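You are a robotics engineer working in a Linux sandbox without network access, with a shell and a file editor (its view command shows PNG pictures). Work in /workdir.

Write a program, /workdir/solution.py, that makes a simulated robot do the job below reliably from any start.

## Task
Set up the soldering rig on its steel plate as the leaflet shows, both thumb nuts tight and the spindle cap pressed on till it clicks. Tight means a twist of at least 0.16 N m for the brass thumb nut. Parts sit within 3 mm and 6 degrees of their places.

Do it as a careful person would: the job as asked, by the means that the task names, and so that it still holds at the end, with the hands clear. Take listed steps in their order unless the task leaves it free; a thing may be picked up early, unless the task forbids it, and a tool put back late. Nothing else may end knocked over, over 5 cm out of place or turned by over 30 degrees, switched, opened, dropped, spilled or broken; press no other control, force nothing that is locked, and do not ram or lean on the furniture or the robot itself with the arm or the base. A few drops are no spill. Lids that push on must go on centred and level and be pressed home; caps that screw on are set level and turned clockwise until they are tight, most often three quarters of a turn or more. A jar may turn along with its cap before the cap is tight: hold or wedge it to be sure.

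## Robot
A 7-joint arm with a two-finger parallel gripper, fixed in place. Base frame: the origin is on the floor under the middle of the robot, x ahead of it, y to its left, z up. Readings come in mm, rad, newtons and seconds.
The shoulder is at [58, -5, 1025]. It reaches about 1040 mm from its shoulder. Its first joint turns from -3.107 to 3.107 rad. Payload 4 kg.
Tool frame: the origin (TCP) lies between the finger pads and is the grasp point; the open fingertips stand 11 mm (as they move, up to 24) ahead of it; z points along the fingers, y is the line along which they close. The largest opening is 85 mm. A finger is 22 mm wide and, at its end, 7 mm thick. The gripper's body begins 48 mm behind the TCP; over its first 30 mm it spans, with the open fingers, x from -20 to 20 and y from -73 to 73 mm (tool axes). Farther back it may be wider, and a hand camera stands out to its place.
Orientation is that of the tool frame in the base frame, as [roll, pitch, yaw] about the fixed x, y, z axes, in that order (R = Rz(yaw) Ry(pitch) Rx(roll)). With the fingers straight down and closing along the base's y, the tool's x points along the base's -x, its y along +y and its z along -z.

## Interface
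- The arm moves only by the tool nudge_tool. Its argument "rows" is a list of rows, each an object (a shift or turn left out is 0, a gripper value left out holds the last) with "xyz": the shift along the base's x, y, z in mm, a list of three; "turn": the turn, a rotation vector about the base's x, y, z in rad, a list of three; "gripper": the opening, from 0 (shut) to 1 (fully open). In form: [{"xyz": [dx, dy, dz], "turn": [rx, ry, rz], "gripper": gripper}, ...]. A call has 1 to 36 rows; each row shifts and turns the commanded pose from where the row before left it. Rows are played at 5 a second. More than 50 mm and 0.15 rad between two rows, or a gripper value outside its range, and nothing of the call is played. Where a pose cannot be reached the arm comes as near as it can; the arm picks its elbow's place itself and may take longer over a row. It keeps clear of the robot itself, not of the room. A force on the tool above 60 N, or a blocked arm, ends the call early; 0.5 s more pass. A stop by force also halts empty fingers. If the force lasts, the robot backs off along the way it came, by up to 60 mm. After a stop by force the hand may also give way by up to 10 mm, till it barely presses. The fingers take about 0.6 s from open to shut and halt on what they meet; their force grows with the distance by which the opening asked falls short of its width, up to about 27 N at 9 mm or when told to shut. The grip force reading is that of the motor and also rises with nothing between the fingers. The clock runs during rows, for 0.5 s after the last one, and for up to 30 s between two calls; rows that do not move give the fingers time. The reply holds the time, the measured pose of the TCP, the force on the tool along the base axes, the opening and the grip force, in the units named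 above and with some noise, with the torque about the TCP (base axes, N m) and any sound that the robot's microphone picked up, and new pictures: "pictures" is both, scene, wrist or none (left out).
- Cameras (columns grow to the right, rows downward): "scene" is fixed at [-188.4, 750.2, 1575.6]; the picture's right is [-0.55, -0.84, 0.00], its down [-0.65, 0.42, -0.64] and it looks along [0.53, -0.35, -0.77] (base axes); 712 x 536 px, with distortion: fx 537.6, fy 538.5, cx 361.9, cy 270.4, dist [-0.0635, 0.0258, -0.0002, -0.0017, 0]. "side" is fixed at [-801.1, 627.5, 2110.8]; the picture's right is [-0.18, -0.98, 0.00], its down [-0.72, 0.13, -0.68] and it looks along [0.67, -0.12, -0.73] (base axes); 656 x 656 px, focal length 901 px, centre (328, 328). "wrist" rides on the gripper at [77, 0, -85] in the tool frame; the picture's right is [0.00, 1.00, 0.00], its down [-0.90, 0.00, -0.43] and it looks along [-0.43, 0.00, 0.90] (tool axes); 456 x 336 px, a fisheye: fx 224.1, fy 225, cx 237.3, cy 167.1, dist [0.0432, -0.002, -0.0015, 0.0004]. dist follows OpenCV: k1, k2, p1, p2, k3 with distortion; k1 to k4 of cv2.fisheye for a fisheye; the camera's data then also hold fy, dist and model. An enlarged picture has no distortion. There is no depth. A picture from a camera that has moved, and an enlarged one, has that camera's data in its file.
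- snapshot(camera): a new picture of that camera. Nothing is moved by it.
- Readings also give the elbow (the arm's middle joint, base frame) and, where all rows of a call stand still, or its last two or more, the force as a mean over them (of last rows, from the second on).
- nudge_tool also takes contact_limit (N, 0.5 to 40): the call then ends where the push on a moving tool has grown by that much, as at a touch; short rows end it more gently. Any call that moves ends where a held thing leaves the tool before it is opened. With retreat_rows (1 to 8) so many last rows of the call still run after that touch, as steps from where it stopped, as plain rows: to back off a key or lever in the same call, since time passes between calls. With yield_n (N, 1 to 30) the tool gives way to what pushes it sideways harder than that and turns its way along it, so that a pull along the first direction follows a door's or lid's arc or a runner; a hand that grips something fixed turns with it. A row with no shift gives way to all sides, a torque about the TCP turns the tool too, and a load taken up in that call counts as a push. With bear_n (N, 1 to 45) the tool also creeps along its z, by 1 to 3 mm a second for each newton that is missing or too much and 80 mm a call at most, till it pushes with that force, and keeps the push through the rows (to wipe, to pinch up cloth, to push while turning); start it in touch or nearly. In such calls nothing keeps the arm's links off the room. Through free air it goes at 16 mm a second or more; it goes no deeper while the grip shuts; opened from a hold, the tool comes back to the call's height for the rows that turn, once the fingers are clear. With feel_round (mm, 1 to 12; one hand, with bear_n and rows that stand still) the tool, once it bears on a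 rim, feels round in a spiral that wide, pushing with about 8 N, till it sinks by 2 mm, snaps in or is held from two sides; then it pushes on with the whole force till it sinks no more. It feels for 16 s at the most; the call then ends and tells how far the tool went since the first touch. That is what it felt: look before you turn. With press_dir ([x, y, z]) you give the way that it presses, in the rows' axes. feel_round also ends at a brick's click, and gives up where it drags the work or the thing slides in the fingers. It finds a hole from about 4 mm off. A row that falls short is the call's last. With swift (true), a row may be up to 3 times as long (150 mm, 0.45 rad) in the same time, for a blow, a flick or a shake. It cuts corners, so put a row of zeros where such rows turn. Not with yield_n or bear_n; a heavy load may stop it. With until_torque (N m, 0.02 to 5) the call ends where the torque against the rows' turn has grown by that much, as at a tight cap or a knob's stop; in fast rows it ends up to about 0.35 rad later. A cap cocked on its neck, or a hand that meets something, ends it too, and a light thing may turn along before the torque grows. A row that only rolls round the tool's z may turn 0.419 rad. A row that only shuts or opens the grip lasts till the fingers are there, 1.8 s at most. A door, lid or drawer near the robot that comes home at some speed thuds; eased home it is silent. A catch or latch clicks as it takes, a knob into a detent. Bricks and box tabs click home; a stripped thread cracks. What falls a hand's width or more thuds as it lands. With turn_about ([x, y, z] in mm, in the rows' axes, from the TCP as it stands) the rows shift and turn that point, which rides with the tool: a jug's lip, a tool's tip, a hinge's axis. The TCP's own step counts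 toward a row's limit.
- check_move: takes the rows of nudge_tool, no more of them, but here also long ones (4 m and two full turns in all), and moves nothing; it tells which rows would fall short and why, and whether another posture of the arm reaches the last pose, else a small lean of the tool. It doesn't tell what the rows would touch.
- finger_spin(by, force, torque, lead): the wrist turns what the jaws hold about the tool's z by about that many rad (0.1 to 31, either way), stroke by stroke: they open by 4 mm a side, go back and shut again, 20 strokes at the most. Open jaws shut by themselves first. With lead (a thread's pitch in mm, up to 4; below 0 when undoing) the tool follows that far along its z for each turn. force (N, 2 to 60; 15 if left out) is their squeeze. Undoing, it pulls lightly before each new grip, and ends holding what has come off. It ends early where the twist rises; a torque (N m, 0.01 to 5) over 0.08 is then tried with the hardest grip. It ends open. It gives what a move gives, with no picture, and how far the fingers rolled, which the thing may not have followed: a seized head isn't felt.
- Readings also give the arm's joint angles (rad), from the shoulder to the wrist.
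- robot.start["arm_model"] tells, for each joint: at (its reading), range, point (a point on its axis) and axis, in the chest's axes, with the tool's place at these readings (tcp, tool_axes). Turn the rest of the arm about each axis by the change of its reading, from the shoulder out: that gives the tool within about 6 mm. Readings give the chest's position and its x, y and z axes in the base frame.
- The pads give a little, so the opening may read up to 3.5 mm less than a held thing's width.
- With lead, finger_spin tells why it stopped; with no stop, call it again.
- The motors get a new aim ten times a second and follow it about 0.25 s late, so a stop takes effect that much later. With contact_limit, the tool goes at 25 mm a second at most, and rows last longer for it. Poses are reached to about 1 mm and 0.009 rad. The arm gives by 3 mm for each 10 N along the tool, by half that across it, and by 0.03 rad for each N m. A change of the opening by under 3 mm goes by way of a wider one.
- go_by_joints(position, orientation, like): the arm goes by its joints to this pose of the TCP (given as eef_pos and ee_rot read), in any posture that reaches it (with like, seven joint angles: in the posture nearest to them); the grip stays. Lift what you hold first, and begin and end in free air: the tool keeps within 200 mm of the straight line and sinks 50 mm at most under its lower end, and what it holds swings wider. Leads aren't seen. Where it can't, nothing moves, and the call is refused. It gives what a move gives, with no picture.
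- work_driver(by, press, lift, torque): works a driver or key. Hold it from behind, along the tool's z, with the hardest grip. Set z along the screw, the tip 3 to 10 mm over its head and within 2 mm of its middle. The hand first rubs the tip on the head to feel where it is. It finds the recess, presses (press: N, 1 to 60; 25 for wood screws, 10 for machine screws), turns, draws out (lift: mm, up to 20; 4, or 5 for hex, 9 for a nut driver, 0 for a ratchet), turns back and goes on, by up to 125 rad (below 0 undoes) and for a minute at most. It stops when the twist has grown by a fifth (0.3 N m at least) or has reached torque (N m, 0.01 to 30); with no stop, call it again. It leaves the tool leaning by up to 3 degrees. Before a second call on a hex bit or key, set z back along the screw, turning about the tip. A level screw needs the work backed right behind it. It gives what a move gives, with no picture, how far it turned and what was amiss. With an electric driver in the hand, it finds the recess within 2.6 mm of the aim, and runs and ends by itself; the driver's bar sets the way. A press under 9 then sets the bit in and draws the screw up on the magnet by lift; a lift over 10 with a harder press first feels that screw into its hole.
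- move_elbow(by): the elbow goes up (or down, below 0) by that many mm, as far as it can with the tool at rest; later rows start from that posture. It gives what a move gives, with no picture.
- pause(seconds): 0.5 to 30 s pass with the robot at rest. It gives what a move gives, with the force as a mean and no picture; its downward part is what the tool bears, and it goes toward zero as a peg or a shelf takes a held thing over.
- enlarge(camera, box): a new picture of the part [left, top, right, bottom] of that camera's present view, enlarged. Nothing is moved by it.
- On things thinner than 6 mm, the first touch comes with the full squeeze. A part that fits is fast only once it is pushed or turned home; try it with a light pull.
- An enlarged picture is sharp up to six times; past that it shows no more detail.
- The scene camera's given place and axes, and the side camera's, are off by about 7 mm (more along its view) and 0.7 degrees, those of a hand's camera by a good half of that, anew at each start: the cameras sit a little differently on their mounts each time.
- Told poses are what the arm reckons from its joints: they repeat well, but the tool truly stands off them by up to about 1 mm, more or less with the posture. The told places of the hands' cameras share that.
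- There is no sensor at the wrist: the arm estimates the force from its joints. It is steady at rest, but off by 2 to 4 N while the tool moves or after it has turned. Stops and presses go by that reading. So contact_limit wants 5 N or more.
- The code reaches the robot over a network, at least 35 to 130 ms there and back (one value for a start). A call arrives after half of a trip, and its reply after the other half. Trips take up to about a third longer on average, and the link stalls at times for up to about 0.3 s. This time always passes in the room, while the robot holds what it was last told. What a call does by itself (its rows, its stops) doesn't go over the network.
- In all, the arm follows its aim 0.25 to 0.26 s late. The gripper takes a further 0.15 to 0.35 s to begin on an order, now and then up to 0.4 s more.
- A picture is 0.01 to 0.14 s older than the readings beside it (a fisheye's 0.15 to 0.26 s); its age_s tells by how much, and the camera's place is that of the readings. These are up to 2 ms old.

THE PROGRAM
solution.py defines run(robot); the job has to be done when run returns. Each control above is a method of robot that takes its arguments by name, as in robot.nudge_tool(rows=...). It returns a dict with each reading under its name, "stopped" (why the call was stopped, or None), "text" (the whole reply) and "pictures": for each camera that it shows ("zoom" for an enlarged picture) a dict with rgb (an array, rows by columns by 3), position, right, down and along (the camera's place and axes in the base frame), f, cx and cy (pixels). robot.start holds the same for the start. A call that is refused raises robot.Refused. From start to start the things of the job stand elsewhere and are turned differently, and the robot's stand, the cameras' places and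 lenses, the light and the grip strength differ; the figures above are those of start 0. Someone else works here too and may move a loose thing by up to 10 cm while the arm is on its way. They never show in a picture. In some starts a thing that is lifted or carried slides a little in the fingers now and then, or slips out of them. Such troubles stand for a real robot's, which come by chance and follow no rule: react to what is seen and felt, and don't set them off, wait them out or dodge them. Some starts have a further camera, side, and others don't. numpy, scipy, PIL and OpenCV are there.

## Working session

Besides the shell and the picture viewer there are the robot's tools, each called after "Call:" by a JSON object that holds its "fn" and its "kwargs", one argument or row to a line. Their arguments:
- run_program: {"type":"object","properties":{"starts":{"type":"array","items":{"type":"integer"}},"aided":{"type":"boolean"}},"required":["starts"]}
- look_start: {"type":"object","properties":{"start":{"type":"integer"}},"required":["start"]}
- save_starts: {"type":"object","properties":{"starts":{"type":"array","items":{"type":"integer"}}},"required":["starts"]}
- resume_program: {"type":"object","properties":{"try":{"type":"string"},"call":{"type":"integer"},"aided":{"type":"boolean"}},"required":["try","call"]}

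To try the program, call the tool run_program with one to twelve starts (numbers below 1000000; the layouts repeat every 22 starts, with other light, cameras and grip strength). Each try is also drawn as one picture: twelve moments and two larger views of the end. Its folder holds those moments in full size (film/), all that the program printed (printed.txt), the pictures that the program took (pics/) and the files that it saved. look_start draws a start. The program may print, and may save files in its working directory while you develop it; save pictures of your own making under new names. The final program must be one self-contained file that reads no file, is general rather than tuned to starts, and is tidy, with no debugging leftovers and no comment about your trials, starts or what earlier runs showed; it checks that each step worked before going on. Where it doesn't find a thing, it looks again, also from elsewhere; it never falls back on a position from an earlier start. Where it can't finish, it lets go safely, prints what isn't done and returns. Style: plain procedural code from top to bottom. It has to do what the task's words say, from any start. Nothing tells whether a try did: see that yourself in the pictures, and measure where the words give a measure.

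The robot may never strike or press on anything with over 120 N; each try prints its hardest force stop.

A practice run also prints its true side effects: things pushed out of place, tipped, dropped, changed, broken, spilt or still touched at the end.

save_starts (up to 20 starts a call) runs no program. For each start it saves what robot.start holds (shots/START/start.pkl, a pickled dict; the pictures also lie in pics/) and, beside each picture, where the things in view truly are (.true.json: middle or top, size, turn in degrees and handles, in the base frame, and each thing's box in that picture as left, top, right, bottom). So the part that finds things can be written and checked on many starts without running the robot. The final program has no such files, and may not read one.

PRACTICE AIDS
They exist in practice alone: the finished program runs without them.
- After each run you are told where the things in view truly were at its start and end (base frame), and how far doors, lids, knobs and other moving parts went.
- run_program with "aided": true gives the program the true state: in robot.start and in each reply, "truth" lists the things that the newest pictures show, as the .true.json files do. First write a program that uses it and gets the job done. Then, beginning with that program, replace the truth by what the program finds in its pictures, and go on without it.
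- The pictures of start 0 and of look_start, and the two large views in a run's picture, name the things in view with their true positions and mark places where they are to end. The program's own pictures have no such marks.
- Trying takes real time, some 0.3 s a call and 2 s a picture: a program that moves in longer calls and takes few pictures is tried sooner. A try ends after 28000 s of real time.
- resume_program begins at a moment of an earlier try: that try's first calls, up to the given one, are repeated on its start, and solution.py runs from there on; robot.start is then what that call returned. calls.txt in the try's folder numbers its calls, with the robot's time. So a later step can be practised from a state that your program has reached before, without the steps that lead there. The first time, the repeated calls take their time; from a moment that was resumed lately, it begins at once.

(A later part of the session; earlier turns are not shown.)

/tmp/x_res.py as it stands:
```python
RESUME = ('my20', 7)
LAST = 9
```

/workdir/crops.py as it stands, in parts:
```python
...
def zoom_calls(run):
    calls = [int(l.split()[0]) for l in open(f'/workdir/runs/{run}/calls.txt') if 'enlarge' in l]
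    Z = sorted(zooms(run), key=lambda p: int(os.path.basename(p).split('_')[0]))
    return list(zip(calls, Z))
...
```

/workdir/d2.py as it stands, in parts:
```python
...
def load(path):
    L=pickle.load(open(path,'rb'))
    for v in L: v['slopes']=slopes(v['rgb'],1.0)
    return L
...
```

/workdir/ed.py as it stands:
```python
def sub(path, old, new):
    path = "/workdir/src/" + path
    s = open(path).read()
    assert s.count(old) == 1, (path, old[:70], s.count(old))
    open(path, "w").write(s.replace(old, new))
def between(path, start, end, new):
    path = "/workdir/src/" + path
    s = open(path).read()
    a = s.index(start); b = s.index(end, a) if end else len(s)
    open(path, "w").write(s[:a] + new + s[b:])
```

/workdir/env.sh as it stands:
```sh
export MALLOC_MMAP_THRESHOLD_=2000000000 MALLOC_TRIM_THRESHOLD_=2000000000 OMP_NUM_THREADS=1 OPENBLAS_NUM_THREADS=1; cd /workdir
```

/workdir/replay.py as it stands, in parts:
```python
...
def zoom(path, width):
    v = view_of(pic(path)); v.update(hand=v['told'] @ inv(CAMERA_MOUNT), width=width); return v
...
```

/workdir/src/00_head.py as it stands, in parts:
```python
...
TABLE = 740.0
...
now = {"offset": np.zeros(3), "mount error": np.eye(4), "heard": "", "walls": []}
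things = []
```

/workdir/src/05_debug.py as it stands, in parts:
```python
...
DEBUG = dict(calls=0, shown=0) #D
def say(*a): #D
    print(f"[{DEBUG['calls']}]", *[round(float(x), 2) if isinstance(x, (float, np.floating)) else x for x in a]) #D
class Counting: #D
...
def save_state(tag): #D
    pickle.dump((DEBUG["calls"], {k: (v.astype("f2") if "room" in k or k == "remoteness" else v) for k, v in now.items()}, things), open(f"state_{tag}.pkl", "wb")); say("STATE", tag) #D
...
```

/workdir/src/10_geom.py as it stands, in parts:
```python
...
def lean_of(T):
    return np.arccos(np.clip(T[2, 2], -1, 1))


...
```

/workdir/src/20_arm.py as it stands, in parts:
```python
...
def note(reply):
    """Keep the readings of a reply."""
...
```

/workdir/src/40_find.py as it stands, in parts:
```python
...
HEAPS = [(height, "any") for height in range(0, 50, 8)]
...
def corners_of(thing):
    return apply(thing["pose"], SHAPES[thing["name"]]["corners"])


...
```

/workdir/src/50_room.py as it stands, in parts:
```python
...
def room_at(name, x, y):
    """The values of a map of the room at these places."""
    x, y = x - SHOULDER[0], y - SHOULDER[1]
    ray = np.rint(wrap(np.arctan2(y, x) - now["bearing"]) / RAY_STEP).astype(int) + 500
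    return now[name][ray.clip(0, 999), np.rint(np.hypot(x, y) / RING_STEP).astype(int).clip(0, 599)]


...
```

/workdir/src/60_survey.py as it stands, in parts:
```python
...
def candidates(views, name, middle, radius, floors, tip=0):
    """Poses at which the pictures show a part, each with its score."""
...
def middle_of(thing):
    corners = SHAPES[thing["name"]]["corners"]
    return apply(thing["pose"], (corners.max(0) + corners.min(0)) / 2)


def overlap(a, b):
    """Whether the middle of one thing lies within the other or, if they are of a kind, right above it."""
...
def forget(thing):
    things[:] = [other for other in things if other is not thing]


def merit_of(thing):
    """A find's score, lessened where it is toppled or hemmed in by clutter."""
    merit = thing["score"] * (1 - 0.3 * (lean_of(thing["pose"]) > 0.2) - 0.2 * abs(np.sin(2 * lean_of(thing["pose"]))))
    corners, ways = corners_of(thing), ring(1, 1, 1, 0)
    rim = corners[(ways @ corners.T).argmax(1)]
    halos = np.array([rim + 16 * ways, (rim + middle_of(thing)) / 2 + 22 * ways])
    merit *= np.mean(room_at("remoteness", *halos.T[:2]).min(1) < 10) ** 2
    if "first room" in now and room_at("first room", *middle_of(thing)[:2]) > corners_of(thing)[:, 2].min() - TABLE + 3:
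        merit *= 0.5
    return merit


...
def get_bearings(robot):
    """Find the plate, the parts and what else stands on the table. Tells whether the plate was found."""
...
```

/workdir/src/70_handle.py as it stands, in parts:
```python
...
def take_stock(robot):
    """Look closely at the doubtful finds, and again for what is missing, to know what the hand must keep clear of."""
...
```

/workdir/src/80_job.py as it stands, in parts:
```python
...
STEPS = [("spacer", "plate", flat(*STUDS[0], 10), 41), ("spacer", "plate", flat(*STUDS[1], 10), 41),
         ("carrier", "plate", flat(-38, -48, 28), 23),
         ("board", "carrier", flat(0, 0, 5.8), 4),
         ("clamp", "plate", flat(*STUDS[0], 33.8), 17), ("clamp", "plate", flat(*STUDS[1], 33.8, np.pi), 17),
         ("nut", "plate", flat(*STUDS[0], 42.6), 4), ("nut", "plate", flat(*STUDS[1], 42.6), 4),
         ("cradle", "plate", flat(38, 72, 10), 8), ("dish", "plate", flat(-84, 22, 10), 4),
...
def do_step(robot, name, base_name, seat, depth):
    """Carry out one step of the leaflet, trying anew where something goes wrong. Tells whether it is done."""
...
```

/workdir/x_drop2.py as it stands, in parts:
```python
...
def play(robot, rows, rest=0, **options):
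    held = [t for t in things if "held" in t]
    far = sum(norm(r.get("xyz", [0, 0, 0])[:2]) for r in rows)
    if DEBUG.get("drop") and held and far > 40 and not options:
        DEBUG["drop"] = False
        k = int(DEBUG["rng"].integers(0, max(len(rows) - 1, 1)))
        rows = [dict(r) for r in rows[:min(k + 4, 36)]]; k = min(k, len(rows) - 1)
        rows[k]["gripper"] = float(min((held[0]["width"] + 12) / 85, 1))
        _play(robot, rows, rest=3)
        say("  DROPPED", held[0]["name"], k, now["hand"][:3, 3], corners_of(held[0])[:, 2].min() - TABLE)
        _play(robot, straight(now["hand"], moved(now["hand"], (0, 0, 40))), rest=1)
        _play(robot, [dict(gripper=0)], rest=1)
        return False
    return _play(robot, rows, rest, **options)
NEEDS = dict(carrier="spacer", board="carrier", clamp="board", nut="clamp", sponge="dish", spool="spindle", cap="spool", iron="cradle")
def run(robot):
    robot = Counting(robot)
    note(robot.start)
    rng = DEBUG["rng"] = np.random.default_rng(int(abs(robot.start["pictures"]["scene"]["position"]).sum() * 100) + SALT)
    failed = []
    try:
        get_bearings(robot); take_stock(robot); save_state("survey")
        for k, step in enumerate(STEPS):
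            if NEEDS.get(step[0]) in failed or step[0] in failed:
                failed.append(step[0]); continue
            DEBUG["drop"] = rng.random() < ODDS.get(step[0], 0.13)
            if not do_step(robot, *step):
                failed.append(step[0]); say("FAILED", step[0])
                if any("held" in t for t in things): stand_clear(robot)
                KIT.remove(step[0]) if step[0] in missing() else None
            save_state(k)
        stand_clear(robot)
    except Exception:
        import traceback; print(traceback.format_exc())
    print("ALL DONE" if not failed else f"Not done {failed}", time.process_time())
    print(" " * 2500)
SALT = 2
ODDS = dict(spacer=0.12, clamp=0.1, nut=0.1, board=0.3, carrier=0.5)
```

```bash
cd /workdir; . ./env.sh; cat > d67.py <<'EOF'
from replay import *
from crops import zoom_calls
d2.say = lambda *a: None
run='031_start34'
c, n_, t_ = pickle.load(open(f'/workdir/runs/{run}/state_8.pkl', 'rb')); now.clear(); now.update(n_); things[:] = t_
forget([t for t in things if t['name']=='dish'][0]); ZC=dict(zoom_calls(run))
for ks,w,mid in (([513,517],0,[346.7,461.9,754.]),([521,525],0,[341,453,778.]),([521,524],0,[341,453,778.]),):
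    V=[zoom(ZC[k],w) for k in ks]
    for tip in (0,180):
        for t in candidates(V,'dish',np.array(mid),50,HEAPS,tip): print(ks,tip,middle_of(t),round(np.degrees(lean_of(t['pose']))),round(t['score'],2),round(merit_of(t),2),[o['name'] for o in things if overlap(t,o)])
EOF
python3 d67.py
```

```text
[513, 517] 0 [348.63 459.72 762.24] 0 0.05 0.05 ['carrier']
[513, 517] 0 [387.2  451.2  754.34] 0 0.01 0.01 []
[513, 517] 0 [355.22 413.19 786.22] 0 0.01 0.01 []
[513, 517] 180 [353.22 456.21 754.43] 167 0.11 0.07 []
[513, 517] 180 [401.93 428.76 753.64] 165 0.07 0.04 ['spacer']
[513, 517] 180 [317.03 442.24 786.11] 172 0.01 0.01 []
[521, 525] 0 [351.07 458.05 758.46] 11 0.06 0.06 ['carrier']
[521, 525] 0 [322.47 439.45 762.34] 0 0.01 0.01 []
[521, 525] 0 [388.07 484.41 778.22] 0 0.0 0.0 ['carrier', 'board']
[521, 525] 180 [349.55 454.13 766.23] 132 0.15 0.07 ['carrier']
[521, 525] 180 [384.47 471.78 780.39] 162 0.0 0.0 ['carrier', 'board']
[521, 525] 180 [312.26 438.2  753.01] 165 0.01 0.01 []
[521, 524] 0 [348.88 458.67 762.42] 0 0.05 0.05 ['carrier']
[521, 524] 0 [301.71 433.98 754.15] 0 0.03 0.03 []
[521, 524] 0 [344.67 406.9  754.05] 0 0.02 0.02 []
[521, 524] 180 [349.14 454.66 766.67] 132 0.13 0.06 ['carrier']
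[521, 524] 180 [304.24 427.15 763.95] 170 0.07 0.04 []
[521, 524] 180 [375.43 425.55 768.79] 170 0.0 0.0 []
```

```bash
cd /workdir; . ./env.sh; sed -i 's/for tip in (0,180)/for tip in (40,140)/' d67.py; time python3 d67.py
```

```text
[513, 517] 40 [349.4  457.75 765.65] 42 0.04 0.02 ['carrier', 'board']
[513, 517] 40 [393.63 483.74 777.17] 44 0.0 0.0 ['carrier', 'board']
[513, 517] 40 [390.55 442.7  770.31] 42 0.02 0.01 ['carrier', 'board']
[513, 517] 140 [344.92 456.58 779.59] 49 0.29 0.15 []
[513, 517] 140 [393.35 460.46 804.51] 144 0.0 0.0 []
[513, 517] 140 [306.59 438.9  778.96] 53 0.02 0.01 []
[521, 525] 40 [347.32 457.67 779.34] 37 0.06 0.03 []
[521, 525] 40 [388.28 482.67 794.2 ] 36 0.0 0.0 ['carrier', 'board']
[521, 525] 40 [383.86 401.81 803.56] 44 0.03 0.02 []
[521, 525] 140 [344.66 456.29 779.47] 49 0.29 0.15 []
[521, 525] 140 [387.59 402.35 802.24] 141 0.07 0.04 []
[521, 525] 140 [310.02 447.12 773.79] 143 0.02 0.01 []
[521, 524] 40 [350.66 455.88 767.04] 25 0.05 0.03 ['carrier', 'board']
[521, 524] 40 [297.62 438.1  767.1 ] 34 0.04 0.02 []
[521, 524] 40 [387.5  440.14 775.54] 60 0.01 0.01 []
[521, 524] 140 [344.67 456.29 779.62] 49 0.27 0.14 []
[521, 524] 140 [305.13 434.15 780.37] 130 0.06 0.03 []
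[521, 524] 140 [388.51 438.58 788.11] 132 0.01 0.01 []
real	1m1.855s
user	1m1.786s
sys	0m0.140s
```

```bash
cd /workdir; . ./env.sh; python3 - <<'EOF'
from ed import *
s=open('src/60_survey.py').read(); import re
print(re.search(r'TIPS = .*\n.*\n', s).group())
between('60_survey.py','TIPS = {','SMALL = ','''TIPS = {"spacer": (90,), "clamp": (90, 180, 270), "nut": (45, 90, 135, 180), "cradle": (90, 180), "dish": (140, 180),
        "jar": (90, 180), "tin": (90, 180), "sponge": (90,), "spindle": (96, 180), "spool": (90,), "cap": (90, 180)}
''')
EOF
./build.sh /tmp/x_res.py
```

```text
TIPS = {"spacer": (90,), "clamp": (90, 180, 270), "nut": (45, 90, 135, 180), "cradle": (90, 180), "dish": (180,),
        "jar": (90, 180), "tin": (90, 180), "sponge": (90,), "spindle": (96, 180), "spool": (90,), "cap": (90, 180)}

1953 solution.py
```

Call:
{"fn": "resume_program", "kwargs": {
  "try": "033_start20",
  "call": 300,
  "aided": true
}}

```text
start 20: the program ran to its end; ended at 1166 s after 166 calls; force stops 0; side effects: none; picture: runs/034_start20/film.png
truly, at the start (base frame, mm): steel base plate middle [421.0, 513.0, 765.0], turned -52.0 degrees; green carrier plate middle [288.0, 413.0, 758.0], turned -50.0 degrees; blue repair board middle [249.0, 680.0, 758.0], turned -45.0 degrees; black spacer middle [182.0, 483.0, 749.0], turned -176.0 degrees; red toe clamp middle [177.0, 664.0, 757.0], turned -45.0 degrees; black spacer middle [478.0, 636.0, 749.0], turned 135.0 degrees; red toe clamp middle [228.0, 613.0, 757.0], turned -45.0 degrees; reel spindle middle [91.0, 683.0, 767.0], turned -106.0 degrees; blue solder spool middle [393.0, 307.0, 754.0], turned 27.0 degrees; square steel dish middle [333.0, 761.0, 746.0], turned 99.0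 degrees; yellow tip sponge middle [284.0, 848.0, 749.0], turned 108.0 degrees; brass wool tin middle [539.0, 256.0, 755.0], turned 89.0 degrees; shut flux jar middle [557.0, 371.0, 760.0], turned -36.0 degrees; grey iron cradle middle [639.0, 396.0, 757.0], turned 20.0 degrees; cordless iron middle [733.0, 353.0, 749.0], turned -157.0 degrees; brass thumb nut middle [280.0, 608.0, 748.0], turned -121.0 degrees
truly, at the end (base frame, mm): steel base plate middle [421.0, 513.0, 765.0], turned -52.0 degrees; green carrier plate middle [360.0, 513.0, 773.0], turned -52.0 degrees; blue repair board middle [360.0, 513.0, 777.0], turned -52.0 degrees; black spacer middle [398.0, 465.0, 760.0], turned -108.0 degrees; red toe clamp middle [393.0, 469.0, 779.0], turned -52.0 degrees; black spacer middle [322.0, 562.0, 760.0], turned -152.0 degrees; red toe clamp middle [325.0, 556.0, 779.0], turned 128.0 degrees; reel spindle middle [91.0, 683.0, 767.0], turned -106.0 degrees; blue solder spool middle [393.0, 307.0, 754.0], turned 27.0 degrees; square steel dish middle [333.0, 761.0, 746.0], turned 99.0 degrees; yellow tip sponge middle [284.0, 848.0, 749.0], turned 108.0 degrees; brass wool tin middle [539.0, 256.0, 755.0], turned 89.0 degrees; shut flux jar middle [557.0, 371.0, 760.0], turned -36.0 degrees; grey iron cradle middle [500.0, 528.0, 768.0], turned -51.0 degrees; cordless iron middle [733.0, 353.0, 749.0], turned -157.0 degrees; brass thumb nut middle [398.0, 465.0, 789.0], turned 13.0 degrees
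```

```bash
cd /workdir; grep -v "STATE\|   +\|aslant" runs/034_start20/printed.txt | cut -c1-170 | head -120
```

```text
The cradle is not where it was; the table is searched.
[325] look round 0.56
[325] found cradle [630.02 419.64 752.05] 95.38 0.21 0.07 TRUE d=[ 1.  -1.2  3.6] tilt=90/95
[325] check cradle [630.02 419.64 752.05] 0.07 835.0
[331]   two views [ 5.42 -0.03  0.24] [-0.84 -0.39 -0.74] z 11.31 0.22
[331]   near view [-1.16 -1.06 -0.52] 0.32 [0.64 0.6 ] TRUE d=[ 2.2 -0.2  3.4] tilt=90/93
[332] found cradle [629.67 425.95 751.5 ] 84.55 0.15 0.1 TRUE d=[ 3.2 27.6  0.8] tilt=90/85
[332] check cradle [629.67 425.95 751.5 ] 0.1 835.0
[338]   two views [-2.99  0.59 -0.08] [ 0.24 -0.66 -1.21] z 10.28 0.1
[338]   near view [-0.26  0.43 -1.25] 0.07 [0.32 0.43] TRUE d=[ 3.6 27.2  2.4] tilt=90/86
[339] found cradle [629.38 419.69 751.14] 89.98 0.27 0.19 TRUE d=[ 1.7 -1.4  2.9] tilt=90/90
[339] check cradle [629.38 419.69 751.14] 0.19 835.0
[345]   two views [-0.03  0.15  0.01] [-0.02 -0.33  0.67] z 11.81 0.2
[345]   near view [-0.37 -0.73  0.57] 0.29 [0.6  0.66] TRUE d=[ 2.1 -0.6  2.8] tilt=90/92
[346] found cradle [630.06 425.93 751.98] 84.07 0.13 0.09 TRUE d=[ 2.8 27.6  0.2] tilt=90/84
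[346] check cradle [630.06 425.93 751.98] 0.09 835.0
[352]   two views [-3.23  1.24 -0.16] [-0.52 -0.74 -0.66] z 11.32 0.1
[352]   near view [-1.06 -0.95 -0.74] 0.05 [0.27 0.43] TRUE d=[ 3.7 28.4 -0.4] tilt=90/80
[353] found cradle [629.2  419.66 751.32] 89.91 0.28 0.2 TRUE d=[ 1.9 -1.3  2.6] tilt=90/90
[353] check cradle [629.2  419.66 751.32] 0.2 835.0
[359]   two views [ 0.14 -0.04  0.13] [ 0.22 -0.14 -0.31] z 11.02 0.2
[359]   near view [-0.17 -0.95 -0.09] 0.38 [0.68 0.69] TRUE d=[ 2.1 -0.4  3.6] tilt=90/93
[360] found cradle [629.04 418.71 751.24] 92.83 0.21 0.07 TRUE d=[ 2.1 -0.4  3.6] tilt=90/93
[360] cradle cost 32.53 False gap 6 pick [-309.97   -7.17    0.09] place [-290.9  -10.     0. ]
[367]   two views [1.51 0.1  0.19] [0.08 1.84 0.85] z 12.09 0.11
[367]   near view [0.24 1.8  0.91] 0.24 [0.63 0.37] TRUE d=[ 1.9 -2.2  2.2] tilt=90/91
[369]   down [ 0.    0.21  1.38 -0.17  0.35 -0.18] [ 0.4  0.5 -0.3]
[370]   gripped 80.0 80 [-0.3  -0.29 -0.4  -0.02 -0.11 -0.36] [0.  1.2 1.5]
[371]    > nudge_tool stopped in row 6: the held thing left the tool; the commanded pose is 
[372]   LOST 0.0 [629.44 437.98 794.7 ]
The cradle has slipped out of the fingers.
The cradle is not where it was; the table is searched.
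[404] look round 0.57
[404] found cradle [621.61 431.91 750.69] 87.61 0.24 0.08 TRUE d=[ 1.7 -3.6  2.6] tilt=90/88
[404] check cradle [621.61 431.91 750.69] 0.08 835.0
[410]   two views [-3.01  0.89 -0.9 ] [ 0.85 -1.91  4.05] z 14.74 0.14
[410]   near view [-0.04 -3.41  3.76] 0.27 [0.59 0.63] TRUE d=[ 1.6 -0.1  1.6] tilt=90/97
[411] found cradle [622.83 429.18 753.02] 93.0 0.17 0.12 TRUE d=[ 0.2 -0.9  1.9] tilt=90/93
[411] cradle cost 30.61 False gap 6 pick [-127.95    7.      0.14] place [-105.87   10.      0.  ]
[418]   two views [2.6  0.54 0.18] [-1.09  1.02 -0.52] z 12.5 0.21
[418]   near view [-1.29  0.86 -0.6 ] 0.19 [0.55 0.41] TRUE d=[ 1.5 -1.7  1.7] tilt=90/90
[420]   down [ 0.34 -0.81  1.29  0.17 -0.17 -0.18] [1.5 0.5 1.1]
[421]   gripped 80.0 80 [ 0.3  -0.71  0.88 -0.01 -0.17 -0.18] [ 1.2 -0.1  2. ]
[424]   as gripped 0.0 TRUE d=[ 1.4 -2.1  1.3] tilt=90/90
[424]   up or down 0.65 0.63 [-0.01 -0.43 -0.83]
[424]   in hand [-0.47 -0.05  0.28] -0.47 0.65 TRUE d=[ 1.4 -1.6  1.8] tilt=90/91
[431]   as gripped 0.0 TRUE d=[ 1.8 -1.5  1.7] tilt=89/90
[431]   up or down 0.6 0.57 [ 0.11 -0.35 -0.79]
[431]   turned 0.62 TRUE d=[ 1.7 -1.2  2. ] tilt=89/89
[431]   in hand [-0.46 -0.03  0.31] -0.33 0.6 TRUE d=[ 1.8 -1.5  1.6] tilt=89/90
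[435] cradle cost 15.69 True gap 6 pick [-287.55   45.     -0.  ] place [ -9.44 -45.     0.  ]
[444]   two views [-0.25 -0.09  0.56] [-0.43 -1.08 -1.87] z 12.13 0.26
[444]   near view [-0.39 -1.14 -1.91] 0.24 [0.6  0.43] TRUE d=[ 2.3 -1.2  2. ] tilt=90/90
[446]   down [ 0.54 -1.07  0.15  0.03 -0.    0.17] [ 0.6 -1.   2.7]
[447]   gripped 5.9 6.1 [ 0.63 -0.89 -0.04  0.24 -0.   -0.15] [ 0.  -1.3  2. ]
[450]   as gripped 0.0 TRUE d=[ 1.5 -1.4  2.3] tilt=90/90
[450]   up or down 0.75 0.7 [-0.04 -0.18 -0.65]
[450]   in hand [0.38 0.   0.29] -0.33 0.75 TRUE d=[ 1.4 -1.   2.2] tilt=90/90
[456]   as gripped 0.0 TRUE d=[ 2.2 -0.1  1.1] tilt=0/0
[456]   up or down 0.78 0.4 [-0.04 -0.01 -8.06]
[456]   in hand [ 0.37 -0.05  0.4 ] -0.18 0.78 TRUE d=[ 2.  -0.2  1.2] tilt=0/0
[457]   rig [ 0.54 -1.72 -0.48] [-0.02  0.02  0.06] 0.59 TRUE d=[ 2.  -0.3  0.8] tilt=0/0
[459]   aim [ 0.46 -0.56 10.23] [-3.7  5.3 -4.2]
[460]   lowered [-0.04  0.34  0.53] [-1.3 -2.7  6.2]
[463]   rig [-0.14  0.14  0.18] [ 0.01 -0.01  0.1 ] 0.63 TRUE d=[ 2.1 -0.4  0.6] tilt=0/0
[464]   up or down 0.74 0.22 [-0.25 -0.43  8.13]
[464]   placed [ 0.14  0.27 -0.01] [ 0.15 -0.21  0.04] 0.33 [0.7  0.47] TRUE d=[ 1.1 -0.9  1.3] tilt=0/0
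Step 9: the cradle is in place.
Not done: dish, jar, tin, sponge, spindle, spool, cap, iron
                                                                                                                                                                          
```

```bash
cd /workdir; . ./env.sh; python3 - <<'EOF'
from ed import *
sub('60_survey.py', '''    if "first room" in now and room_at("first room", *middle_of(thing)[:2]) > corners_of(thing)[:, 2].min() - TABLE + 3:
''', '''    if "first room" in now and room_at("first room", *middle_of(thing)[:2]) > max(corners[:, 2].min() - TABLE + 3, 0):
''')
s=open('x_drop2.py').read()
s=s[:s.index('NEEDS =')].replace('k = int(DEBUG["rng"].integers(0, max(len(rows) - 1, 1)))','k = int(DEBUG["rng"].random() ** 2 * max(len(rows) - 1, 1))')
s+='''
def run(robot):
    robot = Counting(robot)
    note(robot.start)
    rng = DEBUG["rng"] = np.random.default_rng(int(abs(robot.start["pictures"]["scene"]["position"]).sum() * 100) + 5)
    global note_
    failed = []
    def limited(reply, note_=note):
        if DEBUG["calls"] > 330 or time.process_time() > 620: raise TimeoutError
        return note_(reply)
    globals()["note"] = limited
    try:
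        get_bearings(robot); take_stock(robot); save_state("survey")
        others = [8, 9, 10, 0, 8, 11, 14, 15]
        order = [13, others[int(rng.integers(0, 8))], others[int(rng.integers(0, 6))]]
        for k in dict.fromkeys(order):
            if DEBUG["calls"] > 240 or (k > 13 and failed): break
            DEBUG["drop"] = True
            if not do_step(robot, *STEPS[k]):
                failed.append(STEPS[k][0]); say("FAILED", STEPS[k][0]); break
            say("STEP OK", STEPS[k][0])
    except Exception:
        import traceback; print(traceback.format_exc()[-600:])
    print("END", failed, time.process_time())
    print(" " * 2500)
'''
open('x_drop3.py','w').write(s)
EOF
./build.sh x_drop3.py
```

```text
1994 solution.py
```

Call:
{"fn": "run_program", "kwargs": {
  "starts": [44,45,46,51,54,56,59,62,63],
  "aided": true
}}

```text
start 44: the program ran to its end; ended at 255 s after 133 calls; force stops 0; side effects: none; picture: runs/035_start44/film.png
truly, at the start (base frame, mm): steel base plate middle [410.0, 453.0, 765.0], turned -45.0 degrees; green carrier plate middle [311.0, 327.0, 758.0], turned -48.0 degrees; blue repair board middle [249.0, 610.0, 758.0], turned -45.0 degrees; black spacer middle [202.0, 718.0, 749.0], turned 55.0 degrees; red toe clamp middle [177.0, 593.0, 757.0], turned -45.0 degrees; black spacer middle [172.0, 677.0, 749.0], turned 147.0 degrees; red toe clamp middle [228.0, 542.0, 757.0], turned -45.0 degrees; reel spindle middle [208.0, 385.0, 767.0], turned 151.0 degrees; blue solder spool middle [445.0, 182.0, 754.0], turned 123.0 degrees; square steel dish middle [341.0, 680.0, 746.0], turned 35.0 degrees; yellow tip sponge middle [119.0, 643.0, 749.0], turned -147.0 degrees; brass wool tin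 middle [697.0, 263.0, 755.0], turned 23.0 degrees; shut flux jar middle [626.0, 308.0, 760.0], turned 31.0 degrees; grey iron cradle middle [742.0, 358.0, 757.0], turned -106.0 degrees; cordless iron middle [551.0, 158.0, 749.0], turned 32.0 degrees; brass thumb nut middle [526.0, 291.0, 746.0], turned 174.0 degrees
truly, at the end (base frame, mm): steel base plate middle [410.0, 453.0, 765.0], turned -45.0 degrees; green carrier plate middle [311.0, 327.0, 758.0], turned -49.0 degrees; blue repair board middle [249.0, 610.0, 758.0], turned -45.0 degrees; black spacer middle [202.0, 718.0, 749.0], turned 55.0 degrees; red toe clamp middle [177.0, 593.0, 757.0], turned -45.0 degrees; black spacer middle [172.0, 677.0, 749.0], turned 147.0 degrees; red toe clamp middle [228.0, 542.0, 757.0], turned -45.0 degrees; reel spindle middle [440.0, 361.0, 781.0], turned -32.0 degrees; blue solder spool middle [445.0, 182.0, 754.0], turned 123.0 degrees; square steel dish middle [341.0, 680.0, 746.0], turned 35.0 degrees; yellow tip sponge middle [119.0, 643.0, 749.0], turned -147.0 degrees; brass wool tin middle [697.0, 263.0, 755.0], turned 23.0 degrees; shut flux jar middle [626.0, 308.0, 760.0], turned 31.0 degrees; grey iron cradle middle [487.0, 477.0, 768.0], turned -44.0 degrees; cordless iron middle [551.0, 158.0, 749.0], turned 32.0 degrees; brass thumb nut middle [526.0, 291.0, 746.0], turned 174.0 degrees

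start 45: the program ran to its end; ended at 534 s after 282 calls; force stops 0; side effects: none; picture: runs/035_start45/film.png
truly, at the start (base frame, mm): steel base plate middle [413.0, 369.0, 765.0], turned -43.0 degrees; green carrier plate middle [312.0, 272.0, 758.0], turned -44.0 degrees; blue repair board middle [253.0, 508.0, 758.0], turned -53.0 degrees; black spacer middle [90.0, 572.0, 749.0], turned 122.0 degrees; red toe clamp middle [180.0, 502.0, 757.0], turned -53.0 degrees; black spacer middle [298.0, 606.0, 749.0], turned -140.0 degrees; red toe clamp middle [223.0, 444.0, 757.0], turned -53.0 degrees; reel spindle middle [359.0, 598.0, 767.0], turned 69.0 degrees; blue solder spool middle [498.0, 54.0, 754.0], turned -60.0 degrees; square steel dish middle [321.0, 711.0, 746.0], turned -8.0 degrees; yellow tip sponge middle [186.0, 641.0, 749.0], turned -22.0 degrees; brass wool tin middle [403.0, 171.0, 755.0], turned 55.0 degrees; shut flux jar middle [747.0, 250.0, 760.0], turned 99.0 degrees; grey iron cradle middle [550.0, 432.0, 757.0], turned 142.0 degrees; cordless iron middle [611.0, 252.0, 749.0], turned -120.0 degrees; brass thumb nut middle [422.0, 569.0, 746.0], turned -165.0 degrees
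truly, at the end (base frame, mm): steel base plate middle [413.0, 369.0, 765.0], turned -43.0 degrees; green carrier plate middle [312.0, 272.0, 758.0], turned -44.0 degrees; blue repair board middle [254.0, 508.0, 758.0], turned -53.0 degrees; black spacer middle [204.0, 401.0, 755.0], turned -57.0 degrees; red toe clamp middle [180.0, 502.0, 757.0], turned -53.0 degrees; black spacer middle [308.0, 402.0, 760.0], turned -49.0 degrees; red toe clamp middle [223.0, 444.0, 757.0], turned -53.0 degrees; reel spindle middle [446.0, 278.0, 781.0], turned -53.0 degrees; blue solder spool middle [498.0, 54.0, 754.0], turned -60.0 degrees; square steel dish middle [321.0, 711.0, 746.0], turned -8.0 degrees; yellow tip sponge middle [186.0, 641.0, 749.0], turned -22.0 degrees; brass wool tin middle [403.0, 171.0, 755.0], turned 55.0 degrees; shut flux jar middle [747.0, 250.0, 760.0], turned 99.0 degrees; grey iron cradle middle [550.0, 432.0, 757.0], turned 142.0 degrees; cordless iron middle [611.0, 252.0, 749.0], turned -120.0 degrees; brass thumb nut middle [422.0, 569.0, 746.0], turned -165.0 degrees

start 46: the program ran to its end; ended at 446 s after 239 calls; force stops 0; side effects: none; picture: runs/035_start46/film.png
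truly, at the start (base frame, mm): steel base plate middle [583.0, 466.0, 765.0], turned -120.0 degrees; green carrier plate middle [408.0, 380.0, 758.0], turned -45.0 degrees; blue repair board middle [355.0, 645.0, 758.0], turned -45.0 degrees; black spacer middle [372.0, 330.0, 749.0], turned -103.0 degrees; red toe clamp middle [283.0, 629.0, 757.0], turned -45.0 degrees; black spacer middle [427.0, 525.0, 749.0], turned 63.0 degrees; red toe clamp middle [334.0, 578.0, 757.0], turned -45.0 degrees; reel spindle middle [150.0, 583.0, 767.0], turned 39.0 degrees; blue solder spool middle [541.0, 213.0, 754.0], turned -30.0 degrees; square steel dish middle [435.0, 690.0, 746.0], turned -40.0 degrees; yellow tip sponge middle [468.0, 762.0, 749.0], turned 52.0 degrees; brass wool tin middle [843.0, 307.0, 755.0], turned 148.0 degrees; shut flux jar middle [723.0, 241.0, 760.0], turned 158.0 degrees; grey iron cradle middle [765.0, 404.0, 757.0], turned 144.0 degrees; cordless iron middle [669.0, 301.0, 749.0], turned -148.0 degrees; brass thumb nut middle [211.0, 694.0, 746.0], turned 33.0 degrees
truly, at the end (base frame, mm): steel base plate middle [583.0, 466.0, 765.0], turned -120.0 degrees; green carrier plate middle [408.0, 380.0, 758.0], turned -45.0 degrees; blue repair board middle [360.0, 652.0, 758.0], turned -45.0 degrees; black spacer middle [372.0, 330.0, 749.0], turned -103.0 degrees; red toe clamp middle [288.0, 635.0, 757.0], turned -46.0 degrees; black spacer middle [427.0, 525.0, 749.0], turned 63.0 degrees; red toe clamp middle [339.0, 584.0, 757.0], turned -46.0 degrees; reel spindle middle [501.0, 415.0, 781.0], turned 46.0 degrees; blue solder spool middle [541.0, 213.0, 754.0], turned -30.0 degrees; square steel dish middle [644.0, 528.0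, 757.0], turned -30.0 degrees; yellow tip sponge middle [468.0, 762.0, 749.0], turned 52.0 degrees; brass wool tin middle [843.0, 307.0, 755.0], turned 148.0 degrees; shut flux jar middle [723.0, 241.0, 760.0], turned 158.0 degrees; grey iron cradle middle [765.0, 404.0, 757.0], turned 144.0 degrees; cordless iron middle [669.0, 301.0, 749.0], turned -148.0 degrees; brass thumb nut middle [211.0, 694.0, 746.0], turned 33.0 degrees

start 51: the program ran to its end; ended at 421 s after 232 calls; force stops 0; side effects: none; picture: runs/035_start51/film.png
truly, at the start (base frame, mm): steel base plate middle [375.0, 488.0, 765.0], turned -45.0 degrees; green carrier plate middle [252.0, 398.0, 758.0], turned -41.0 degrees; blue repair board middle [213.0, 645.0, 758.0], turned -45.0 degrees; black spacer middle [94.0, 491.0, 749.0], turned -40.0 degrees; red toe clamp middle [142.0, 629.0, 757.0], turned -45.0 degrees; black spacer middle [217.0, 780.0, 749.0], turned 165.0 degrees; red toe clamp middle [193.0, 578.0, 757.0], turned -45.0 degrees; reel spindle middle [151.0, 784.0, 767.0], turned -98.0 degrees; blue solder spool middle [349.0, 269.0, 754.0], turned 61.0 degrees; square steel dish middle [285.0, 699.0, 746.0], turned -153.0 degrees; yellow tip sponge middle [351.0, 865.0, 749.0], turned -84.0 degrees; brass wool tin middle [456.0, 169.0, 755.0], turned -6.0 degrees; shut flux jar middle [565.0, 186.0, 760.0], turned -125.0 degrees; grey iron cradle middle [566.0, 359.0, 757.0], turned -68.0 degrees; cordless iron middle [487.0, 284.0, 749.0], turned 163.0 degrees; brass thumb nut middle [29.0, 598.0, 746.0], turned -167.0 degrees
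truly, at the end (base frame, mm): steel base plate middle [375.0, 488.0, 765.0], turned -45.0 degrees; green carrier plate middle [252.0, 398.0, 758.0], turned -41.0 degrees; blue repair board middle [213.0, 645.0, 758.0], turned -45.0 degrees; black spacer middle [94.0, 491.0, 749.0], turned -40.0 degrees; red toe clamp middle [142.0, 629.0, 757.0], turned -45.0 degrees; black spacer middle [217.0, 780.0, 749.0], turned 165.0 degrees; red toe clamp middle [193.0, 578.0, 757.0], turned -45.0 degrees; reel spindle middle [404.0, 396.0, 781.0], turned -132.0 degrees; blue solder spool middle [349.0, 269.0, 754.0], turned 61.0 degrees; square steel dish middle [287.0, 700.0, 746.0], turned -154.0 degrees; yellow tip sponge middle [351.0, 865.0, 749.0], turned -84.0 degrees; brass wool tin middle [434.0, 189.0, 755.0], turned -87.0 degrees; shut flux jar middle [565.0, 186.0, 760.0], turned -125.0 degrees; grey iron cradle middle [566.0, 359.0, 757.0], turned -68.0 degrees; cordless iron middle [487.0, 284.0, 749.0], turned 163.0 degrees; brass thumb nut middle [29.0, 598.0, 746.0], turned -167.0 degrees

start 54: the program ran to its end; ended at 612 s after 319 calls; force stops 0; side effects: none; picture: runs/035_start54/film.png
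truly, at the start (base frame, mm): steel base plate middle [343.0, 370.0, 765.0], turned -48.0 degrees; green carrier plate middle [265.0, 241.0, 758.0], turned -49.0 degrees; blue repair board middle [178.0, 539.0, 758.0], turned -45.0 degrees; black spacer middle [149.0, 357.0, 749.0], turned 141.0 degrees; red toe clamp middle [107.0, 523.0, 757.0], turned -45.0 degrees; black spacer middle [-26.0, 508.0, 749.0], turned -77.0 degrees; red toe clamp middle [158.0, 472.0, 757.0], turned -45.0 degrees; reel spindle middle [222.0, 749.0, 767.0], turned 118.0 degrees; blue solder spool middle [385.0, 170.0, 754.0], turned -46.0 degrees; square steel dish middle [335.0, 582.0, 746.0], turned -40.0 degrees; yellow tip sponge middle [206.0, 690.0, 749.0], turned 143.0 degrees; brass wool tin middle [546.0, 364.0, 755.0], turned -164.0 degrees; shut flux jar middle [592.0, 274.0, 760.0], turned -77.0 degrees; grey iron cradle middle [724.0, 373.0, 757.0], turned -119.0 degrees; cordless iron middle [467.0, 123.0, 749.0], turned -153.0 degrees; brass thumb nut middle [47.0, 402.0, 746.0], turned 77.0 degrees
truly, at the end (base frame, mm): steel base plate middle [343.0, 370.0, 765.0], turned -48.0 degrees; green carrier plate middle [265.0, 241.0, 758.0], turned -49.0 degrees; blue repair board middle [178.0, 539.0, 758.0], turned -45.0 degrees; black spacer middle [149.0, 357.0, 749.0], turned 141.0 degrees; red toe clamp middle [107.0, 523.0, 757.0], turned -45.0 degrees; black spacer middle [241.0, 412.0, 760.0], turned -33.0 degrees; red toe clamp middle [158.0, 472.0, 757.0], turned -45.0 degrees; reel spindle middle [369.0, 277.0, 781.0], turned -41.0 degrees; blue solder spool middle [385.0, 170.0, 754.0], turned -46.0 degrees; square steel dish middle [335.0, 582.0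, 746.0], turned -40.0 degrees; yellow tip sponge middle [206.0, 690.0, 749.0], turned 143.0 degrees; brass wool tin middle [546.0, 364.0, 755.0], turned -164.0 degrees; shut flux jar middle [592.0, 274.0, 760.0], turned -77.0 degrees; grey iron cradle middle [423.0, 391.0, 768.0], turned -48.0 degrees; cordless iron middle [467.0, 123.0, 749.0], turned -153.0 degrees; brass thumb nut middle [47.0, 402.0, 746.0], turned 77.0 degrees

start 56: the program ran to its end; ended at 526 s after 306 calls; force stops 0; side effects: none; picture: runs/035_start56/film.png
truly, at the start (base frame, mm): steel base plate middle [316.0, 462.0, 765.0], turned 135.0 degrees; green carrier plate middle [158.0, 343.0, 758.0], turned -47.0 degrees; blue repair board middle [143.0, 574.0, 758.0], turned -45.0 degrees; black spacer middle [-47.0, 473.0, 749.0], turned 27.0 degrees; red toe clamp middle [71.0, 558.0, 757.0], turned -45.0 degrees; black spacer middle [312.0, 638.0, 749.0], turned -85.0 degrees; red toe clamp middle [122.0, 507.0, 757.0], turned -45.0 degrees; reel spindle middle [189.0, 651.0, 767.0], turned 23.0 degrees; blue solder spool middle [335.0, 243.0, 754.0], turned -171.0 degrees; square steel dish middle [178.0, 744.0, 746.0], turned -132.0 degrees; yellow tip sponge middle [107.0, 687.0, 749.0], turned -140.0 degrees; brass wool tin middle [465.0, 246.0, 755.0], turned -63.0 degrees; shut flux jar middle [589.0, 180.0, 760.0], turned -140.0 degrees; grey iron cradle middle [655.0, 372.0, 757.0], turned -75.0 degrees; cordless iron middle [345.0, 120.0, 749.0], turned -37.0 degrees; brass thumb nut middle [-49.0, 548.0, 746.0], turned -79.0 degrees
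truly, at the end (base frame, mm): steel base plate middle [316.0, 462.0, 765.0], turned 135.0 degrees; green carrier plate middle [158.0, 343.0, 758.0], turned -47.0 degrees; blue repair board middle [143.0, 574.0, 758.0], turned -45.0 degrees; black spacer middle [-47.0, 473.0, 749.0], turned 27.0 degrees; red toe clamp middle [71.0, 558.0, 757.0], turned -45.0 degrees; black spacer middle [312.0, 638.0, 749.0], turned -85.0 degrees; red toe clamp middle [122.0, 507.0, 757.0], turned -45.0 degrees; reel spindle middle [286.0, 554.0, 781.0], turned -114.0 degrees; blue solder spool middle [335.0, 243.0, 754.0], turned -171.0 degrees; square steel dish middle [178.0, 744.0, 746.0], turned -132.0 degrees; yellow tip sponge middle [107.0, 687.0, 749.0], turned -140.0 degrees; brass wool tin middle [465.0, 246.0, 755.0], turned -63.0 degrees; shut flux jar middle [257.0, 490.0, 771.0], turned 81.0 degrees; grey iron cradle middle [238.0, 438.0, 768.0], turned -45.0 degrees; cordless iron middle [345.0, 120.0, 749.0], turned -37.0 degrees; brass thumb nut middle [-49.0, 548.0, 746.0], turned -79.0 degrees

start 59: the program ran to its end; ended at 593 s after 309 calls; force stops 0; side effects: none; picture: runs/035_start59/film.png
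truly, at the start (base frame, mm): steel base plate middle [378.0, 474.0, 765.0], turned 135.0 degrees; green carrier plate middle [259.0, 368.0, 758.0], turned -48.0 degrees; blue repair board middle [213.0, 645.0, 758.0], turned -45.0 degrees; black spacer middle [156.0, 468.0, 749.0], turned -50.0 degrees; red toe clamp middle [142.0, 629.0, 757.0], turned -45.0 degrees; black spacer middle [463.0, 576.0, 749.0], turned 108.0 degrees; red toe clamp middle [193.0, 578.0, 757.0], turned -45.0 degrees; reel spindle middle [344.0, 698.0, 767.0], turned -135.0 degrees; blue solder spool middle [472.0, 299.0, 754.0], turned 22.0 degrees; square steel dish middle [19.0, 615.0, 746.0], turned -66.0 degrees; yellow tip sponge middle [324.0, 833.0, 749.0], turned -76.0 degrees; brass wool tin middle [675.0, 390.0, 755.0], turned 41.0 degrees; shut flux jar middle [572.0, 411.0, 760.0], turned -174.0 degrees; grey iron cradle middle [521.0, 125.0, 757.0], turned -139.0 degrees; cordless iron middle [515.0, 229.0, 749.0], turned 52.0 degrees; brass thumb nut middle [130.0, 438.0, 746.0], turned 136.0 degrees
truly, at the end (base frame, mm): steel base plate middle [378.0, 474.0, 765.0], turned 135.0 degrees; green carrier plate middle [259.0, 368.0, 758.0], turned -48.0 degrees; blue repair board middle [213.0, 645.0, 758.0], turned -45.0 degrees; black spacer middle [156.0, 468.0, 749.0], turned -50.0 degrees; red toe clamp middle [142.0, 629.0, 757.0], turned -45.0 degrees; black spacer middle [463.0, 576.0, 749.0], turned 108.0 degrees; red toe clamp middle [193.0, 578.0, 757.0], turned -45.0 degrees; reel spindle middle [349.0, 566.0, 781.0], turned -19.0 degrees; blue solder spool middle [429.0, 235.0, 754.0], turned 22.0 degrees; square steel dish middle [19.0, 615.0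, 746.0], turned -66.0 degrees; yellow tip sponge middle [324.0, 833.0, 749.0], turned -76.0 degrees; brass wool tin middle [675.0, 390.0, 755.0], turned 41.0 degrees; shut flux jar middle [572.0, 411.0, 760.0], turned -174.0 degrees; grey iron cradle middle [521.0, 125.0, 757.0], turned -139.0 degrees; cordless iron middle [515.0, 229.0, 749.0], turned 52.0 degrees; brass thumb nut middle [130.0, 438.0, 746.0], turned 136.0 degrees

start 62: the program ran to its end; ended at 503 s after 270 calls; force stops 0; side effects: none; picture: runs/035_start62/film.png
truly, at the start (base frame, mm): steel base plate middle [462.0, 330.0, 765.0], turned -49.0 degrees; green carrier plate middle [330.0, 230.0, 758.0], turned -44.0 degrees; blue repair board middle [295.0, 482.0, 758.0], turned -44.0 degrees; black spacer middle [232.0, 594.0, 749.0], turned -31.0 degrees; red toe clamp middle [224.0, 465.0, 757.0], turned -44.0 degrees; black spacer middle [342.0, 525.0, 749.0], turned 108.0 degrees; red toe clamp middle [275.0, 414.0, 757.0], turned -44.0 degrees; reel spindle middle [175.0, 573.0, 767.0], turned 68.0 degrees; blue solder spool middle [705.0, 103.0, 754.0], turned -96.0 degrees; square steel dish middle [357.0, 673.0, 746.0], turned -87.0 degrees; yellow tip sponge middle [425.0, 561.0, 749.0], turned -160.0 degrees; brass wool tin middle [674.0, 326.0, 755.0], turned 136.0 degrees; shut flux jar middle [515.0, 135.0, 760.0], turned -49.0 degrees; grey iron cradle middle [825.0, 326.0, 757.0], turned -125.0 degrees; cordless iron middle [612.0, 208.0, 749.0], turned 66.0 degrees; brass thumb nut middle [83.0, 496.0, 746.0], turned -108.0 degrees
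truly, at the end (base frame, mm): steel base plate middle [462.0, 330.0, 765.0], turned -49.0 degrees; green carrier plate middle [330.0, 230.0, 758.0], turned -44.0 degrees; blue repair board middle [295.0, 482.0, 758.0], turned -44.0 degrees; black spacer middle [232.0, 594.0, 749.0], turned -31.0 degrees; red toe clamp middle [224.0, 465.0, 757.0], turned -44.0 degrees; black spacer middle [342.0, 525.0, 749.0], turned 108.0 degrees; red toe clamp middle [275.0, 414.0, 757.0], turned -44.0 degrees; reel spindle middle [486.0, 237.0, 781.0], turned -11.0 degrees; blue solder spool middle [705.0, 103.0, 754.0], turned -96.0 degrees; square steel dish middle [357.0, 673.0, 746.0], turned -87.0 degrees; yellow tip sponge middle [425.0, 561.0, 749.0], turned -160.0 degrees; brass wool tin middle [473.0, 351.0, 766.0], turned -71.0 degrees; shut flux jar middle [515.0, 135.0, 760.0], turned -49.0 degrees; grey iron cradle middle [542.0, 349.0, 768.0], turned -49.0 degrees; cordless iron middle [612.0, 208.0, 749.0], turned 66.0 degrees; brass thumb nut middle [83.0, 496.0, 746.0], turned -108.0 degrees

start 63: the program ran to its end; ended at 631 s after 315 calls; force stops 0; side effects: none; picture: runs/035_start63/film.png
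truly, at the start (base frame, mm): steel base plate middle [293.0, 480.0, 765.0], turned -49.0 degrees; green carrier plate middle [183.0, 368.0, 758.0], turned -50.0 degrees; blue repair board middle [122.0, 630.0, 758.0], turned -41.0 degrees; black spacer middle [21.0, 521.0, 757.0], turned 101.0 degrees; red toe clamp middle [52.0, 609.0, 757.0], turned -41.0 degrees; black spacer middle [320.0, 698.0, 749.0], turned -161.0 degrees; red toe clamp middle [106.0, 562.0, 757.0], turned -41.0 degrees; reel spindle middle [296.0, 804.0, 767.0], turned 43.0 degrees; blue solder spool middle [481.0, 167.0, 754.0], turned -87.0 degrees; square steel dish middle [450.0, 542.0, 746.0], turned 117.0 degrees; yellow tip sponge middle [222.0, 831.0, 749.0], turned -28.0 degrees; brass wool tin middle [694.0, 354.0, 755.0], turned 144.0 degrees; shut flux jar middle [177.0, 691.0, 760.0], turned -87.0 degrees; grey iron cradle middle [672.0, 442.0, 757.0], turned 16.0 degrees; cordless iron middle [526.0, 352.0, 749.0], turned -134.0 degrees; brass thumb nut middle [248.0, 705.0, 746.0], turned -125.0 degrees
truly, at the end (base frame, mm): steel base plate middle [293.0, 480.0, 765.0], turned -49.0 degrees; green carrier plate middle [183.0, 368.0, 758.0], turned -50.0 degrees; blue repair board middle [122.0, 630.0, 758.0], turned -41.0 degrees; black spacer middle [21.0, 521.0, 757.0], turned 101.0 degrees; red toe clamp middle [52.0, 609.0, 757.0], turned -41.0 degrees; black spacer middle [320.0, 698.0, 749.0], turned -161.0 degrees; red toe clamp middle [106.0, 562.0, 757.0], turned -41.0 degrees; reel spindle middle [341.0, 514.0, 758.0], turned 25.0 degrees; blue solder spool middle [481.0, 167.0, 754.0], turned -87.0 degrees; square steel dish middle [450.0, 542.0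, 746.0], turned 117.0 degrees; yellow tip sponge middle [222.0, 831.0, 749.0], turned -28.0 degrees; brass wool tin middle [694.0, 354.0, 755.0], turned 144.0 degrees; shut flux jar middle [177.0, 691.0, 760.0], turned -87.0 degrees; grey iron cradle middle [672.0, 442.0, 757.0], turned 16.0 degrees; cordless iron middle [526.0, 352.0, 749.0], turned -134.0 degrees; brass thumb nut middle [248.0, 705.0, 746.0], turned -125.0 degrees
```

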